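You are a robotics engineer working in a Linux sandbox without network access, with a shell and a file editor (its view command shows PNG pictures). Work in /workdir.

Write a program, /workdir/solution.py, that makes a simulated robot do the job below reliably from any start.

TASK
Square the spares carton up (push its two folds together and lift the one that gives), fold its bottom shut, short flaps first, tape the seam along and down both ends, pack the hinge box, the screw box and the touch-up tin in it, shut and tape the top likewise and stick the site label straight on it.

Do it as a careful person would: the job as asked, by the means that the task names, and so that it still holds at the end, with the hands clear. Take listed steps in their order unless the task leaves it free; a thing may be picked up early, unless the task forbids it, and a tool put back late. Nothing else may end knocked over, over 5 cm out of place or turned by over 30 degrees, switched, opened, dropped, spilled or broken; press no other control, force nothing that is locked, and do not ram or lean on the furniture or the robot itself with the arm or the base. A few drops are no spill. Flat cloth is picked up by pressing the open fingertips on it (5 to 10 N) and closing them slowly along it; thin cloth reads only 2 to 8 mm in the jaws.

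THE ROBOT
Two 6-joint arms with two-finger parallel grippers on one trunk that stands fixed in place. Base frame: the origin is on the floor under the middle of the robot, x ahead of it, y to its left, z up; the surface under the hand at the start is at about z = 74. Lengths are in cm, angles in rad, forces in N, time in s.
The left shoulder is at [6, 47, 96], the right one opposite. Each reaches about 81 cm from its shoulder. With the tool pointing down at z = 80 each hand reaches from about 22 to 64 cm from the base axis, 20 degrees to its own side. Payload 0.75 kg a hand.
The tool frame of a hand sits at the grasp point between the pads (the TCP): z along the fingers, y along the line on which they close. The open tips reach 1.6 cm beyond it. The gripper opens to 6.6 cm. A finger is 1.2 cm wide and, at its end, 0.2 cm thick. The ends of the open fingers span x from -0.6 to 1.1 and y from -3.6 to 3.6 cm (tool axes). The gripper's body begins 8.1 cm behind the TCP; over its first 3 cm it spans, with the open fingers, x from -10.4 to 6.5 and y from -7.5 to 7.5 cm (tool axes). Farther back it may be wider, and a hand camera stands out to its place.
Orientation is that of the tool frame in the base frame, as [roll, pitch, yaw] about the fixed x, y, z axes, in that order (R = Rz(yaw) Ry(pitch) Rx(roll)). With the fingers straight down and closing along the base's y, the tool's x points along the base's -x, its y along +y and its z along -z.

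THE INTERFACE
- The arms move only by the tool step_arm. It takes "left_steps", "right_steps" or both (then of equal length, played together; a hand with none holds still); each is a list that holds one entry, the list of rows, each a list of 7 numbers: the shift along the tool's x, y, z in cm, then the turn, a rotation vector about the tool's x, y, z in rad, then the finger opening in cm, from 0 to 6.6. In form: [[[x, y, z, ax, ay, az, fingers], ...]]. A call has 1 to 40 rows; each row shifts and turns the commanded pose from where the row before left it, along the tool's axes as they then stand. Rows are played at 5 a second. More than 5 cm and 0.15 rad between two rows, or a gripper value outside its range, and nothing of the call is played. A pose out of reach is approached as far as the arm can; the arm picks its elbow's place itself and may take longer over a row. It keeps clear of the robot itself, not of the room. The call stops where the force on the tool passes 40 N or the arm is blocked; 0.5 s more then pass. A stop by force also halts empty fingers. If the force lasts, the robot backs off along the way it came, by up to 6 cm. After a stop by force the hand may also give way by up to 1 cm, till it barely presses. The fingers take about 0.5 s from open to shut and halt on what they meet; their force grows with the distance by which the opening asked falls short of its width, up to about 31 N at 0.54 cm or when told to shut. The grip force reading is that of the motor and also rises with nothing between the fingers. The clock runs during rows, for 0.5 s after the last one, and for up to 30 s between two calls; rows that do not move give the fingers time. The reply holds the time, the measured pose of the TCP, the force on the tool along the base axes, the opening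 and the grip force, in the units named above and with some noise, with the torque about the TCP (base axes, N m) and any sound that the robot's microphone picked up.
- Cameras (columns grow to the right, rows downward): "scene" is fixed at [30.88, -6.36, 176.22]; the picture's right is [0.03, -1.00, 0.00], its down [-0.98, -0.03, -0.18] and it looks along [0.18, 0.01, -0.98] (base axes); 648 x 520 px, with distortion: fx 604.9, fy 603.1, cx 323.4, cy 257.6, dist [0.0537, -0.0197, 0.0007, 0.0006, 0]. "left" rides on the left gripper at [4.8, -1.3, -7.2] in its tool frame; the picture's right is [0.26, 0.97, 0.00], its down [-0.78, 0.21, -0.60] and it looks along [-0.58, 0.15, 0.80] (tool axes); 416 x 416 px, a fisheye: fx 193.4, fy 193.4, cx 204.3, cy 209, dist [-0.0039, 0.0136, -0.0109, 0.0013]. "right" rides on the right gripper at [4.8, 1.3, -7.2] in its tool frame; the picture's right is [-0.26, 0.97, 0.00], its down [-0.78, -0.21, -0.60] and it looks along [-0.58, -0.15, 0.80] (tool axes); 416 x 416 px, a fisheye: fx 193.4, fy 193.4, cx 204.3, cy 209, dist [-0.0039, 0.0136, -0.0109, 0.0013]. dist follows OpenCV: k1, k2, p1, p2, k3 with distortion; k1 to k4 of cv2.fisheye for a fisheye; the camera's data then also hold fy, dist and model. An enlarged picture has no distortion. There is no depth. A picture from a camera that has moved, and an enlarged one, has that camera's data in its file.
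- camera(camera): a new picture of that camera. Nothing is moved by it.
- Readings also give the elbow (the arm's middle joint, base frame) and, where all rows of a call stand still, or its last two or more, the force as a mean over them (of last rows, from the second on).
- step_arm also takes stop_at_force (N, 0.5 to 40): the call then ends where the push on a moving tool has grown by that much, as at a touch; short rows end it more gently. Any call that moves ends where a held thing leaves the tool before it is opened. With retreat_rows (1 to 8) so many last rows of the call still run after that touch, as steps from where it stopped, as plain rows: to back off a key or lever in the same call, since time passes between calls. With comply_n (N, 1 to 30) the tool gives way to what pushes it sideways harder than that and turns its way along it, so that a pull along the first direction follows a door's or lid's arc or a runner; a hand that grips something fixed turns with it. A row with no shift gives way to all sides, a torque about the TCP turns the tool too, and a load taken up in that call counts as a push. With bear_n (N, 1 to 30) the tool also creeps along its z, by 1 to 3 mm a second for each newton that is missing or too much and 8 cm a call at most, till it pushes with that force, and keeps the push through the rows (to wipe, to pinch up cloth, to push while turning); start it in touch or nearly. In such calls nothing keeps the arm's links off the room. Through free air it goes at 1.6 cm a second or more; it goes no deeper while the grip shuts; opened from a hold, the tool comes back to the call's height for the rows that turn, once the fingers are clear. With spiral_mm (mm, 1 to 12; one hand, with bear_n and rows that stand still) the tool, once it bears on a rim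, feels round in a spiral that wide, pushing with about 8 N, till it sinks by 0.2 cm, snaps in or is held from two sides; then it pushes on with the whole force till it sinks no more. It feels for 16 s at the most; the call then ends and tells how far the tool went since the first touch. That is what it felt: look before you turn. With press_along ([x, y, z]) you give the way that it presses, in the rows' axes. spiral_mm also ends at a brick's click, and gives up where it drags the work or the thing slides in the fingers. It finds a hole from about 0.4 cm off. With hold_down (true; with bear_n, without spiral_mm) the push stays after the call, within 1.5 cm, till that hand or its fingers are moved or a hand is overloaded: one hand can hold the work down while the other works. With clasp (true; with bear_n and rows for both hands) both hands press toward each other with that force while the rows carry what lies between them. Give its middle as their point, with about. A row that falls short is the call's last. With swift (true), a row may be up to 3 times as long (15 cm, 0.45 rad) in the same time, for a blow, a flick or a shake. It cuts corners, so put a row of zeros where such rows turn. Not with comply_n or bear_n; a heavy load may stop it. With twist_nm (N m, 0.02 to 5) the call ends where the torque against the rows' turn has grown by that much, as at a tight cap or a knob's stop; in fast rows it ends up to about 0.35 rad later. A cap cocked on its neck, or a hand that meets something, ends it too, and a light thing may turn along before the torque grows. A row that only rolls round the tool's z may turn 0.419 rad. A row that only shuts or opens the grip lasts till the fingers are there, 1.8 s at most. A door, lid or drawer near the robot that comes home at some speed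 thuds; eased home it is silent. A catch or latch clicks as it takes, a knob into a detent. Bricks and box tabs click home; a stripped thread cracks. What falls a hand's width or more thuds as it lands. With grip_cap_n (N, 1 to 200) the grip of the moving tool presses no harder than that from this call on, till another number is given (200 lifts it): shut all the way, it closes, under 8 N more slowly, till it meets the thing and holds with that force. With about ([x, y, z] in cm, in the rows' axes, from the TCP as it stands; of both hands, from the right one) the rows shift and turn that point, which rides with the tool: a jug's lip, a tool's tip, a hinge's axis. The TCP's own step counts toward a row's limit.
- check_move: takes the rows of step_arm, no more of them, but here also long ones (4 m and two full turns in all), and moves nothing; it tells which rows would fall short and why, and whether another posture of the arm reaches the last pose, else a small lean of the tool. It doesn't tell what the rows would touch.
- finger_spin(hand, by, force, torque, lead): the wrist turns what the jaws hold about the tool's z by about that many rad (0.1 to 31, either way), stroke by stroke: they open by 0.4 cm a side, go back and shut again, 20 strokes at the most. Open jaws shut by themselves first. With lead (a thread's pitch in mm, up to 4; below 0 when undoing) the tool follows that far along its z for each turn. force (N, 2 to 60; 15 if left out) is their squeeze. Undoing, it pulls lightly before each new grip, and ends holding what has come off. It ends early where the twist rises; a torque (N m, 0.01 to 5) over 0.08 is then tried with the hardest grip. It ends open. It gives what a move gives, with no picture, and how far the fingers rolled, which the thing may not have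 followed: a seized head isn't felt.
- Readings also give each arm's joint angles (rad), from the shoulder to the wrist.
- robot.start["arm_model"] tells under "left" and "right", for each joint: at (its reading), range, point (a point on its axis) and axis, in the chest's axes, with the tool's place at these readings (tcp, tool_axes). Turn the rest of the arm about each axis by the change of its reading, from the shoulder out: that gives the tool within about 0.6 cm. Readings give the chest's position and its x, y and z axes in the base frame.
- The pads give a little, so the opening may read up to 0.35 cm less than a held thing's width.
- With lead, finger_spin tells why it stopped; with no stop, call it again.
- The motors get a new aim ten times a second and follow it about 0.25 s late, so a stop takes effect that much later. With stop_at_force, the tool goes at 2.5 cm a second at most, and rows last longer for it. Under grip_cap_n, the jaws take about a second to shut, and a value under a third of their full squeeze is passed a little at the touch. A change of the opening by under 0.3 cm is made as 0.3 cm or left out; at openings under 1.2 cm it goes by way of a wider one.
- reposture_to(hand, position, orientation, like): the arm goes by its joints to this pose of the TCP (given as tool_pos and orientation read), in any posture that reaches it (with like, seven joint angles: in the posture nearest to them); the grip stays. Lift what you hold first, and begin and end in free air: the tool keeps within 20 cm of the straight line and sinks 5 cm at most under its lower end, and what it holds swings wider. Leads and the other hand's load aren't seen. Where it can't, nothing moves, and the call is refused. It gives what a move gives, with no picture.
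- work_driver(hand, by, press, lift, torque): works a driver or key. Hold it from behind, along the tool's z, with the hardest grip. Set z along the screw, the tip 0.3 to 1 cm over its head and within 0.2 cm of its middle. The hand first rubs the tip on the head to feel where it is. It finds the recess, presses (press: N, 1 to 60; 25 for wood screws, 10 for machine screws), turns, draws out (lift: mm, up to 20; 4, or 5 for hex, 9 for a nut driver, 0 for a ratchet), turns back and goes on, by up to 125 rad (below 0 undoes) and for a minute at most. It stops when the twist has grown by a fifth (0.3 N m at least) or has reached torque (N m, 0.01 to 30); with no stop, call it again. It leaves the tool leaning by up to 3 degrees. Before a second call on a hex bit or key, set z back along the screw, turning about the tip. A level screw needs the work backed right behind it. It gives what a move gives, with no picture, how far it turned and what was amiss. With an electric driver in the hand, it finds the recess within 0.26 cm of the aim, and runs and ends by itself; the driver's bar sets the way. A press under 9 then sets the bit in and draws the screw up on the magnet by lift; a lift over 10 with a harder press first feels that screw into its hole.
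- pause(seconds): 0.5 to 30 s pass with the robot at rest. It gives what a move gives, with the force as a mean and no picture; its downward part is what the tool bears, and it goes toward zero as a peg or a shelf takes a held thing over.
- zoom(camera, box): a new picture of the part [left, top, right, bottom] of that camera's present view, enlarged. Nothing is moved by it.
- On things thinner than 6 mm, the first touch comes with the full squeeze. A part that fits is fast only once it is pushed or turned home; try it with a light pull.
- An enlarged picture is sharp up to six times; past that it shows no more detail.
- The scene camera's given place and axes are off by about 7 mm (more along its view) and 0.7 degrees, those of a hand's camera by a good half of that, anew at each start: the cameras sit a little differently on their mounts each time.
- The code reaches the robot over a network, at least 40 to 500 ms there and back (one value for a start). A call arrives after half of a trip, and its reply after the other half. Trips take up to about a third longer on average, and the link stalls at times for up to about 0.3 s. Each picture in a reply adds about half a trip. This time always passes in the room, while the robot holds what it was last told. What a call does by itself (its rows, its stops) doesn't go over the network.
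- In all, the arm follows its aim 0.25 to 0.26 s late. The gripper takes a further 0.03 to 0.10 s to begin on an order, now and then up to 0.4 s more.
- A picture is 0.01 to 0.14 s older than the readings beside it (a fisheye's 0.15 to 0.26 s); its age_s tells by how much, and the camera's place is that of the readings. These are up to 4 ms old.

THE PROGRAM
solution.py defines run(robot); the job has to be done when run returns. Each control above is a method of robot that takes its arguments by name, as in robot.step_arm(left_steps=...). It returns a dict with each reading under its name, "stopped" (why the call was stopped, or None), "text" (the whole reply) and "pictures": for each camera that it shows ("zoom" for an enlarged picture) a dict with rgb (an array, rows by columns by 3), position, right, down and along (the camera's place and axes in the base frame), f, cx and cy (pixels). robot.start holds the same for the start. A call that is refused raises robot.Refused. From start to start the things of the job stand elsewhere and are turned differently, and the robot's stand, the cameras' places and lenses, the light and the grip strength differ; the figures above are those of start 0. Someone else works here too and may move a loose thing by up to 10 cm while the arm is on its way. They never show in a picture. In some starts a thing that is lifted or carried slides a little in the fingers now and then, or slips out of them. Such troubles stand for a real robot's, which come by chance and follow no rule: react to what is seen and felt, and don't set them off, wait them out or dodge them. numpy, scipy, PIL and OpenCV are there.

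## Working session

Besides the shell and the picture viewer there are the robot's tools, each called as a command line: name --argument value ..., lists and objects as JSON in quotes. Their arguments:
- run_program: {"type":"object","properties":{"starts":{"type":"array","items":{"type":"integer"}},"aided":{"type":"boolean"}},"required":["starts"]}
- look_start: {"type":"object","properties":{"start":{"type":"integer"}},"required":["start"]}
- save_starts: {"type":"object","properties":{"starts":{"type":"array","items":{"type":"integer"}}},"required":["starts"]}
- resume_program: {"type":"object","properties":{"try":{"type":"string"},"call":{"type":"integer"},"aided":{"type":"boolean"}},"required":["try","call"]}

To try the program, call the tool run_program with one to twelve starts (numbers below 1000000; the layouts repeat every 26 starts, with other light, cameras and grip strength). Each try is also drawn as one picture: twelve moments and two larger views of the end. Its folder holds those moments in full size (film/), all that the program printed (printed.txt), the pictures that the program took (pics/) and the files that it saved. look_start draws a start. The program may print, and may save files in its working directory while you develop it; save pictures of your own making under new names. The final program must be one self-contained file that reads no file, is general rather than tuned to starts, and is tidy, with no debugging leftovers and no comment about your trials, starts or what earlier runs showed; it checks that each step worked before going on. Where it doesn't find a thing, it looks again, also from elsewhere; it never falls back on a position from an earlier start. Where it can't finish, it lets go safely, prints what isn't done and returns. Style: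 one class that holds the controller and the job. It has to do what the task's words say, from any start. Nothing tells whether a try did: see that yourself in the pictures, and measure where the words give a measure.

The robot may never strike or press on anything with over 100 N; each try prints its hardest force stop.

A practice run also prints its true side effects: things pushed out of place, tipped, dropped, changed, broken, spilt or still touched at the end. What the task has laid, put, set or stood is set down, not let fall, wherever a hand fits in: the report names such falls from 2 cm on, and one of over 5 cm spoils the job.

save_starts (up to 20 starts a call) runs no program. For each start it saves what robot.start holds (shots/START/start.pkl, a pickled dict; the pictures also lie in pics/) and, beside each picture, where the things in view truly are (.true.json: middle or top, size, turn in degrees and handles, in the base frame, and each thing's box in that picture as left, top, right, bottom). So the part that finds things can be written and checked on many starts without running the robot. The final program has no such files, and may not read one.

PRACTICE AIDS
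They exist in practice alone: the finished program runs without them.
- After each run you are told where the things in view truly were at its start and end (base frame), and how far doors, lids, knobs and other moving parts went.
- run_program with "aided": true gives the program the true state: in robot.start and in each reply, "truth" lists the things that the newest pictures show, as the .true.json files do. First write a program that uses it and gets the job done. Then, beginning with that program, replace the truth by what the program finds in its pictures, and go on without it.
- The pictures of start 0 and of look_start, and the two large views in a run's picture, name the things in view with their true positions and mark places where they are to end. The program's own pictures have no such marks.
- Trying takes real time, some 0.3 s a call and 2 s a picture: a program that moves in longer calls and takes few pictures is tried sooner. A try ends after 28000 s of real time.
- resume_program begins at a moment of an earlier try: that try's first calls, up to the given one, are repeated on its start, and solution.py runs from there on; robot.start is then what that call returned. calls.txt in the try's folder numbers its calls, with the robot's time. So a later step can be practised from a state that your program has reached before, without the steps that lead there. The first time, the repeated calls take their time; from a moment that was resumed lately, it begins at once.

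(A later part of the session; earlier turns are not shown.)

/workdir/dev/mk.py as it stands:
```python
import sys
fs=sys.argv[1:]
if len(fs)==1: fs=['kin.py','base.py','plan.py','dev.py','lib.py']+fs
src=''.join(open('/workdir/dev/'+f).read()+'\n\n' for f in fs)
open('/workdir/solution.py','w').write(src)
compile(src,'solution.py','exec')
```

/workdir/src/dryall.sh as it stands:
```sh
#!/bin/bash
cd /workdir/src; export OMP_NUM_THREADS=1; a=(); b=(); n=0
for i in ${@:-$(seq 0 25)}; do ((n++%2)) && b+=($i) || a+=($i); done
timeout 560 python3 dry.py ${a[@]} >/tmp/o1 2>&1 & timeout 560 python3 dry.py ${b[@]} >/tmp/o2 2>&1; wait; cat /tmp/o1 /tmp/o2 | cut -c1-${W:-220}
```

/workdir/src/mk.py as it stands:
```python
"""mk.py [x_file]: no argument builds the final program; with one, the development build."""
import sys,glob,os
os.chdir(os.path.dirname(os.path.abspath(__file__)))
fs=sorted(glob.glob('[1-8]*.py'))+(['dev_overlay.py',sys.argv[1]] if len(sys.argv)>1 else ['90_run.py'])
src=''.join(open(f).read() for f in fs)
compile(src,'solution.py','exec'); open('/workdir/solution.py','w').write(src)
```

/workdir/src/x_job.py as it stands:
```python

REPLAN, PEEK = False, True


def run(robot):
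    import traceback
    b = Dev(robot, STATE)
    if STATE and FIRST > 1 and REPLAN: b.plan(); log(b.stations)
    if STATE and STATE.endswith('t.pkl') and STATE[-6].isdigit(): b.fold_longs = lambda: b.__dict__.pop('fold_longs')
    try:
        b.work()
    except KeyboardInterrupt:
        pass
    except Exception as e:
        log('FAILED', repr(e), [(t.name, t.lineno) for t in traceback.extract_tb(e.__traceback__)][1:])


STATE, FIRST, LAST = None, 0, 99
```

```bash
cd /workdir; ls; wc -l src/*
```

```text
dev
dm.py
last.sh
layouts.pkl
mont.py
pics
runs
shots
solution.py
src
start0
sum.sh
tl.sh
   239 src/10_geom.py
   116 src/20_shapes.py
   437 src/25_scripts.py
   176 src/30_vision.py
   240 src/40_motion.py
   114 src/45_planning.py
   134 src/50_seeing.py
   132 src/55_finding.py
   354 src/60_job.py
     4 src/90_run.py
   208 src/dev_overlay.py
    37 src/dry.py
     4 src/dryall.sh
     7 src/ed.py
    20 src/ev.py
    44 src/fake.py
     6 src/mk.py
    34 src/pl.py
     4 src/st.sh
    42 src/vz.py
    52 src/x_collect.py
    20 src/x_crease.py
    17 src/x_flip.py
    18 src/x_job.py
    16 src/x_label.py
    21 src/x_lever.py
    24 src/x_tape.py
  2520 total
```

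```bash
cd /workdir; cat mk.py st.sh dryall.sh sum.sh tl.sh; cat x_job.py; nproc; free -g
```

```text
#!/bin/bash
# sum.sh RUN [pattern] : troubles per start
for d in /workdir/runs/$1_start*; do echo "=== $(basename $d) $(grep -c . $d/log.txt) lines, $(grep '^####' $d/log.txt | tail -1)"
awk '/^####/{st=$2" "$3} /TROUBLE|FAILED/{print NR": ["st"] "$0}' $d/log.txt | sed -e "s/(the readings are from after the stop); the commanded pose is now the measured one//" -e "s/a move ended early: //" -e "s/the force on the tool passed its limit at//" -e "s/[()']//g" -e "s/TROUBLE//" | cut -c1-${W:-190} | head -${N:-8}; done
#!/bin/bash
# tl.sh RUN_DIR FROM,TO : compact tape log
sed -n $2p /workdir/runs/$1/log.txt | sed -e 's/  */ /g' -e 's/\[ /[/g' -e 's/ *NOTE [0-9]* .*heard:/   heard/' -e 's/ e\[[^]]*\]//' -e 's/:[0-9]* R p\[[^]]*\]//' -e 's/\.\([] ]\)/\1/g' -e 's/ roller//' | awk '/^ *heard/{h=$0; next} {print $0 h; h=""}' | grep -v "^ T" | cut -c1-150
2
               total        used        free      shared  buff/cache   available
Mem:               3           0           3           0           0           3
Swap:              0           0           0cat: mk.py: No such file or directory
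cat: st.sh: No such file or directory
cat: dryall.sh: No such file or directory
cat: x_job.py: No such file or directory
```

```bash
cd /workdir/src; cat mk.py st.sh dryall.sh x_job.py ed.py; cat 10_geom.py 20_shapes.py
```

```text
"""mk.py [x_file]: no argument builds the final program; with one, the development build."""
import sys,glob,os
os.chdir(os.path.dirname(os.path.abspath(__file__)))
fs=sorted(glob.glob('[1-8]*.py'))+(['dev_overlay.py',sys.argv[1]] if len(sys.argv)>1 else ['90_run.py'])
src=''.join(open(f).read() for f in fs)
compile(src,'solution.py','exec'); open('/workdir/solution.py','w').write(src)
#!/bin/bash
# st.sh RUN_DIR|- STATE_NAME FIRST LAST : build the dev program resuming from a saved state
cd /workdir/src; s=None; [ "$1" != - ] && s="'/workdir/runs/$1/$2.pkl'" && grep "^== $2 " ../runs/$1/log.txt
sed -i "s|^STATE, FIRST, LAST = .*|STATE, FIRST, LAST = $s, $3, $4|" x_job.py; python3 mk.py x_job.py
#!/bin/bash
cd /workdir/src; export OMP_NUM_THREADS=1; a=(); b=(); n=0
for i in ${@:-$(seq 0 25)}; do ((n++%2)) && b+=($i) || a+=($i); done
timeout 560 python3 dry.py ${a[@]} >/tmp/o1 2>&1 & timeout 560 python3 dry.py ${b[@]} >/tmp/o2 2>&1; wait; cat /tmp/o1 /tmp/o2 | cut -c1-${W:-220}

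REPLAN, PEEK = False, True


def run(robot):
    import traceback
    b = Dev(robot, STATE)
    if STATE and FIRST > 1 and REPLAN: b.plan(); log(b.stations)
    if STATE and STATE.endswith('t.pkl') and STATE[-6].isdigit(): b.fold_longs = lambda: b.__dict__.pop('fold_longs')
    try:
        b.work()
    except KeyboardInterrupt:
        pass
    except Exception as e:
        log('FAILED', repr(e), [(t.name, t.lineno) for t in traceback.extract_tb(e.__traceback__)][1:])


STATE, FIRST, LAST = None, 0, 99
def sub(f,a,b,n=1):
    f='/workdir/src/'+f; s=open(f).read(); assert s.count(a)>=1,(f,a)
    if n==1: assert s.count(a)==1,(f,a,s.count(a))
    open(f,'w').write(s.replace(a,b))
def swap(f,start,end,new):
    """replace from the text start up to (not including) the text end"""
    f='/workdir/src/'+f; s=open(f).read(); i=s.index(start); j=s.index(end,i+1) if end else len(s); open(f,'w').write(s[:i]+new+s[j:])
"""Makes up, packs, tapes and labels the spares carton with two arms.

Lengths are in cm, forces in N; joint angles are in rad, all other angles in degrees.
"""
import contextlib
import functools
import itertools
import math
import re

import cv2
import numpy as np
from scipy.optimize import least_squares
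from scipy.spatial.transform import Rotation

# ---------------------------------------------------------------- poses

X, Y, Z = np.eye(3)
TABLE = 74.0


def sin(angle):
    return math.sin(math.radians(angle))


def cos(angle):
    return math.cos(math.radians(angle))


def wrap(angle, period=360):
    return (angle + period / 2) % period - period / 2


def norm(v):
    return np.linalg.norm(v, axis=-1)


def unit(v):
    return np.asarray(v, float) / norm(v)


def Rx(angle):
    c, s = cos(angle), sin(angle)
    return np.array([[1.0, 0, 0], [0, c, -s], [0, s, c]])


def Ry(angle):
    c, s = cos(angle), sin(angle)
    return np.array([[c, 0, s], [0, 1.0, 0], [-s, 0, c]])


def Rz(angle):
    c, s = cos(angle), sin(angle)
    return np.array([[c, -s, 0], [s, c, 0], [0, 0, 1.0]])


def rotvec(R):
    return Rotation.from_matrix(R).as_rotvec()


def rotation(vector):
    return cv2.Rodrigues(np.asarray(vector, float))[0]


def axes(z, x):
    """The rotation with this z axis whose x axis is nearest to x."""
    z = unit(z)
    y = unit(np.cross(z, x))
    return np.column_stack([np.cross(y, z), y, z])


def pose(position=(0, 0, 0), R=np.eye(3)):
    T = np.eye(4)
    T[:3, :3], T[:3, 3] = R, position
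    return T


def offset(error):
    """The small move that a shift and a rotation vector make."""
    return pose(error[:3], rotation(error[3:]))


def placed(spot, z=TABLE):
    """The frame of a spot (x, y, yaw) at a height."""
    return pose([spot[0], spot[1], z], Rz(spot[2]))


def change(spot, other):
    """How far two spots differ, a turn of five degrees counting as a centimetre."""
    return norm([spot[0] - other[0], spot[1] - other[1], wrap(spot[2] - other[2]) / 5])


def inv(T):
    return pose(-T[:3, :3].T @ T[:3, 3], T[:3, :3].T)


def app(T, points):
    return np.asarray(points, float) @ T[:3, :3].T + T[:3, 3]


def shifted(T, step):
    return pose(T[:3, 3] + step, T[:3, :3])


def back(T, distance):
    return shifted(T, -distance * T[:3, 2])


def blend(A, B, t):
    R = A[:3, :3] @ rotation(rotvec(A[:3, :3].T @ B[:3, :3]) * t)
    return pose(A[:3, 3] + t * (B[:3, 3] - A[:3, 3]), R)


def apart(A, B):
    """Distance and turn (rad) between two poses."""
    turn = math.acos(min(1, max(-1, ((A[:3, :3] * B[:3, :3]).sum() - 1) / 2)))
    return float(norm(B[:3, 3] - A[:3, 3])), turn


def tip_at(point, R, tip=(0, 0, 1.6)):
    """The tool pose that brings a point of the hand, the fingertips by default, to this place."""
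    return pose(np.asarray(point, float) - R @ np.array(tip, float), R)


DOWN = axes(-Z, -X)

# ---------------------------------------------------------------- the arms

HANDS = ('left', 'right')
SIDE = {'left': 1, 'right': -1}
OTHER = {'left': 'right', 'right': 'left'}
UPPER_ARM, FOREARM, HAND, CRANK = 30.59, 30.0, 20.0, 0.1974
LIMITS = np.array([[-3.05, 3.05], [-1.815, 1.2217], [0.035, 3.106], [-3.054, 3.054], [-1.8326, 2.199], [-3.054, 3.054]])
STIFFNESS = np.array([72.0, 320.0, 260.0, 75.0, 100.0, 12.0])  # N m per rad
TRAIL_UP = np.array([3, 8, 7, 5, 5, 6]) / 1000  # how far friction holds each joint back
TRAIL_DOWN = np.array([3, 6, 10, 5, 5, 6]) / 1000
SWEEP = np.array([50, 45, 35, 15, 20, 8.0])  # how far each joint moves the hand, per rad


def shoulder(hand):
    return np.array([6.0, 47.0 * SIDE[hand], 96.0])


def footing(hand, error):
    """What an arm's being set a little off on its stand does to its poses."""
    return pose(shoulder(hand)) @ offset(error[6:12]) @ pose(-shoulder(hand))


def links(hand, q):
    """Tool pose, elbow and wrist at these joint angles."""
    a = np.degrees(q)
    R = Rz(-SIDE[hand] * a[0])
    elbow = shoulder(hand) + R @ Ry(a[1] + math.degrees(CRANK))[:, 2] * UPPER_ARM
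    R = R @ Ry(a[1] + a[2])
    wrist = elbow + R[:, 2] * FOREARM
    R = R @ Rz(-SIDE[hand] * a[3]) @ Ry(a[4]) @ Rz(-SIDE[hand] * a[5])
    return pose(wrist + R[:, 2] * HAND, R), elbow, wrist


def fk(hand, q):
    return links(hand, q)[0]


def ik(hand, T, flipped=False):
    """Joint angles with the wrist bent down or flipped over, and the reach that the arm has to spare."""
    m, s = -SIDE[hand], -1 if flipped else 1
    w = T[:3, 3] - T[:3, 2] * HAND - shoulder(hand)
    spare = UPPER_ARM + FOREARM - math.sqrt(w @ w)
    d = min(max(UPPER_ARM + FOREARM - spare, 1), UPPER_ARM + FOREARM - 1e-6)
    head, lean = math.atan2(w[1], w[0]), math.atan2(math.hypot(w[0], w[1]), w[2])
    upper = lean - math.acos((UPPER_ARM ** 2 + d * d - FOREARM ** 2) / (2 * UPPER_ARM * d)) - CRANK
    fore = lean + math.acos((FOREARM ** 2 + d * d - UPPER_ARM ** 2) / (2 * FOREARM * d))
    W = (Rz(math.degrees(head)) @ Ry(math.degrees(fore))).T @ T[:3, :3]
    return np.array([m * head, upper, fore - upper, m * math.atan2(s * W[1, 2], s * W[0, 2]),
                     s * math.acos(max(-1, min(1, W[2, 2]))), m * math.atan2(s * W[2, 1], -s * W[2, 0])]), spare


def ik_near(hand, T, near):
    q, spare = ik(hand, T, near[4] < 0)
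    return near + wrap(q - near, 2 * math.pi), spare


def give(hand, q, force, point):
    """How far the joints yield when this point of the hand exerts this force (both in tool axes)."""
    if not force.any():
        return np.zeros(6)
    T = fk(hand, q)
    lever = np.array([app(fk(hand, q + d), point) - app(T, point) for d in np.eye(6) * 1e-4]) * 100
    return lever @ (T[:3, :3] @ force) / STIFFNESS


def strength(hand, q, weight):
    """How much farther out the shoulder could still lift the arm with this weight."""
    T, _, wrist = links(hand, q)
    return 67.5 - 2.7 * weight - (0.63, 0.37) @ norm((np.array([wrist, T[:3, 3]]) - shoulder(hand))[:, :2])


def finger_balls(jaw):
    """The fingers as balls (x, y, z, radius) in the tool frame."""
    finger = np.array([(0.2, 0.1, 1.1, 0.6), (0.1, 0.3, 0.2, 0.85), (-0.2, 0.5, -1.0, 1.25), (-0.6, 0.8, -2.7, 1.7), (-1.1, 1.3, -5.4, 2.6)])
    finger[:, 1] += jaw / 2
    return np.vstack([finger, finger * [1, -1, 1, 1]])


def hand_balls(hand, jaw):
    eye = -1.3 * SIDE[hand]
    rail = [(0, y, -9.5, 1.7) for y in (-5.8, -3, 0, 3, 5.8)]
    body = [(-7.5, 0, -12, 3.0), (-4, 0, -12.5, 2.2), (4.8, eye, -8.2, 1.8), (3.2, eye, -10.5, 2.0), (0, 0, -13, 3.7), (0, 0, -17, 3.7)]
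    return np.vstack([finger_balls(jaw), rail, body])


def carried(T, balls):
    return np.column_stack([app(T, balls[:, :3]), balls[:, 3]])


def block(T, size):
    """An obstacle, which is a list of boxes: one of this size about the frame T."""
    return [(inv(T), np.asarray(size, float) / 2)]


def gaps(balls, obstacle):
    d = np.array([np.abs(app(T, balls[:, :3])) - half for T, half in obstacle])
    return (norm(np.maximum(d, 0)) + np.minimum(d.max(axis=2), 0)).min(axis=0) - balls[:, 3]


def gap(balls, obstacle):
    return float(gaps(balls, obstacle).min())


def gap_between(a, b):
    return float((norm(a[:, None, :3] - b[None, :, :3]) - a[:, None, 3] - b[None, :, 3]).min())


STAND = {'table': block(pose([60, 0, 64]), [200, 200, 20]), 'plate': block(pose([0, 0, 80.75]), [39, 140, 6.5]),
         'mast': block(pose([-14, 0, 110]), [12, 16, 120])}
FIXED = ('plate', 'label', 'leaflet', 'gun')  # what the work has to keep clear of
NO_LOAD = {'balls': np.zeros((0, 4)), 'point': np.array([0, 0, 1.6]), 'weight': 0.0, 'middle': np.zeros(3), 'dip': 1.1}
REST = np.array([0.2, -0.45, 1.85, 0.0, 1.55, 0.0])

# ---------------------------------------------------------------- the things

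GOODS = {'hinge box': (11.5, 5.2, 3.6), 'screw box': (7.2, 4.8, 3.8), 'tin': (5.1, 5.1, 4.0)}
RIM = {'inverted': 92.8, 'upright': 84.4}  # height of the upper long flaps' creases
LABEL_HEIGHT = 81.5
HANDLE = np.array([-3.45, -1.75, 2.3])  # where the gun is held


def part(colour, middle, size, rounded=False):
    return colour, pose(middle), np.array(size) / 2, rounded


def moved(T, parts):
    return [(colour, T @ frame, half, rounded) for colour, frame, half, rounded in parts]


def wall(rim, i, corner=90):
    """A wall's frame at the rim: x along it, y inward, z up. In the rim's frame, x along the seam, the walls stand at +x, -x, +y, -y."""
    across = cos(corner) * X + sin(corner) * Y
    middle, along = [(12 * X, across), (-12 * X, -across), (8.5 * across, -X), (-8.5 * across, X)][i]
    inward = np.array([-along[1], along[0], 0])
    return rim @ pose(middle - 0.2 * inward, np.column_stack([along, inward, Z]))


def flap(rim, i, angle, corner=90):
    """The frame of a wall's upper flap, z from the crease to the tip; it is shut at 90."""
    return wall(rim, i, corner) @ pose(-0.4 * Z * (i < 2), Rx(-angle))


def tube(corner, upper=(0, 0, 0, 0), lower=0):
    parts = []
    for i in range(4):
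        length, crease = (17, 4.7) if i < 2 else (24, 5.1)
        middle = wall(pose(-5.1 * Z), i, corner)
        parts += moved(middle, [part('card', (0, 0, 0), (length, 0.4, 2 * crease))])
        for end, angle in ((1, upper[i]), (-1, lower)):
            splayed = i > 1 and angle == 0 and min(upper) > 89
            parts += moved(middle @ pose(end * crease * Z, Rx(-end * angle)),
                           [part('any' if splayed else 'card', (0, 0, 4.3 * end), (length - 0.6, 0.4, 8.6))])
    return parts


def hull(rim, top, bottom, corner=90):
    """Points all over the carton's walls between two heights from the rim."""
    sheet = np.array([(a, 0, z) for a in np.linspace(-1, 1, 6) for z in np.linspace(bottom, top, 6)])
    return np.vstack([app(wall(rim, i, corner), sheet * [8.7 if i < 2 else 12.2, 1, 1]) for i in range(4)])


def footprint(spot):
    """The part of the standing carton that has to be over the table."""
    return app(placed(spot), [(x, y, 0) for x in (-7.5, 7.5) for y in (-4.5, 4.5)])


def lying(spot):
    """The bottom's rim as the carton lies on a long wall; the spot is that wall's, yaw along the tube, then the corner angle."""
    return placed(spot) @ pose([-5.1, -8.5 * cos(spot[3]), 0.4 + 8.5 * sin(spot[3])], np.column_stack([Y, -Z, -X]))


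def slipped(slip):
    """The gun's frame after it has slid along and across its handle and swung between the pads."""
    return pose(HANDLE + [slip[0], 0, slip[1]], Ry(slip[2])) @ pose(-HANDLE)


def printed(colour, size, band):
    """A box with a coloured band (middle, size) on its white lid."""
    return [part('any', (0, 0, size[2] / 2), size), part('white', (0, 0, size[2]), (*size[:2], 0.02)),
            part(colour, (*band[0], size[2]), (*band[1], 0.04))]


SHAPES = {
    'flat': [part('face', (0, -17, 1.35), (10.1, 24, 0.02)), part('face', (0, -16.85, 1.35), (27.3, 23.7, 0.02))]
    + moved(pose([0, -5, 1.35], Rx(-2)), [part('face', (0, 8.5, 0), (9.4, 17, 0.02)), part('face', (0, 8.3, 0), (26.55, 16.6, 0.02))]),
    'hinge box': printed('blue', GOODS['hinge box'], ((0, 1.89), (11.45, 1.42))),
    'screw box': printed('red', GOODS['screw box'], ((2.59, 0), (2.03, 4.8))),
    'tin': [part('green', (0, 0, 4), (3.53, 3.53, 0.02), True)],
    'gun': [part('red', (3.65, 0.9, 5.5), (7.56, 7.56, 0.02), True), part('orange', (3.65, 0.9, 5.3), (11, 11, 0.02), True),
            part('red', (-8.7, -1.75, 2.8), (12.9, 2.05, 3.2))],
    'leaflet': [part('paper', (1, 0, 0.3), (2, 42, 0.02)), part('any', (7, 0, 0.3), (10, 50, 0.02))],
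    'label': [part('pale', (0, 0, 7.5), (11.5, 7.7, 0.02)), part('dark', (2.6, 0, 3.7), (11.8, 12, 7.4))],
    'hanging label': moved(pose((RIM['upright'] - TABLE + 7.8) * Z, Ry(35)), [part('plain', (5.7, 0, 0), (11.4, 7.6, 0.02))]),
    'stuck label': [part('plain', (5.7, 0, RIM['upright'] - TABLE), (11.4, 7.6, 0.02))],
}
BULK = {'gun': [((-8.5, -1.75, 2.4), (13.6, 2.4, 4.8)), ((11, -3.5, 2.9), (9, 6, 5.8)),
                *(((3.65, 0.9, 2.9), (*size, 5.8)) for size in ((11, 5), (8.6, 8.6), (5, 11)))],
        'leaflet': [((3 + 5 * i, 0, 3.5 + 3.3 * i), (6, 42, 7 + 6.6 * i)) for i in range(4)],
        'label': [((2.6, 0, 0), (11.8, 12, 15)), ((0, 0, 0), (11.5, 7.7, 15))], 'tin': [((0, 0, 2), (4.8, 4.8, 4))]}


def shape(name, spot):
    """A thing's parts: colour, frame, half sizes and whether it is a disc."""
    if name == 'lying':
        return moved(lying(spot), tube(spot[3]))
    if name == 'slip':
        return moved(slipped(spot), SHAPES['gun'])
    if name in RIM:
        return moved(placed(spot, RIM[name]), tube(spot[3], spot[4:], 90 * (name == 'upright')))
    return moved(placed(spot), SHAPES[name])


def bulk(name, spot):
    """The room that a thing takes up, as an obstacle."""
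    frame = placed(spot)
    if name in BULK:
        return [box for middle, size in BULK[name] for box in block(frame @ pose(middle), size)]
    signs = np.array(list(itertools.product((-1, 1), repeat=3)))
    corners = np.vstack([app(inv(frame) @ p[1], signs * p[2]) for p in shape(name, spot)])
    low, high = corners.min(axis=0) * [1, 1, 0], corners.max(axis=0)
    return block(frame @ pose((low + high) / 2), high - low)


CARTON = ('flat', 'lying', 'inverted', 'upright')
SEARCH = {'flat': ((44, -13, 0), 22), 'label': ((57, 14, 0), 22), 'leaflet': ((68, -20, 0), 18), 'gun': ((49, -55, 0), 20),
          **dict.fromkeys(GOODS, ((44, 18, 0), 30))}  # the part of the bench in which each thing is first looked for
TURNS = {'flat': range(-48, 49, 4), 'label': range(-60, 61, 6), 'leaflet': range(-20, 21, 2), 'gun': range(-54, 61, 6),
         'hinge box': range(0, 360, 10), 'screw box': range(0, 360, 12), 'tin': [0]}
```

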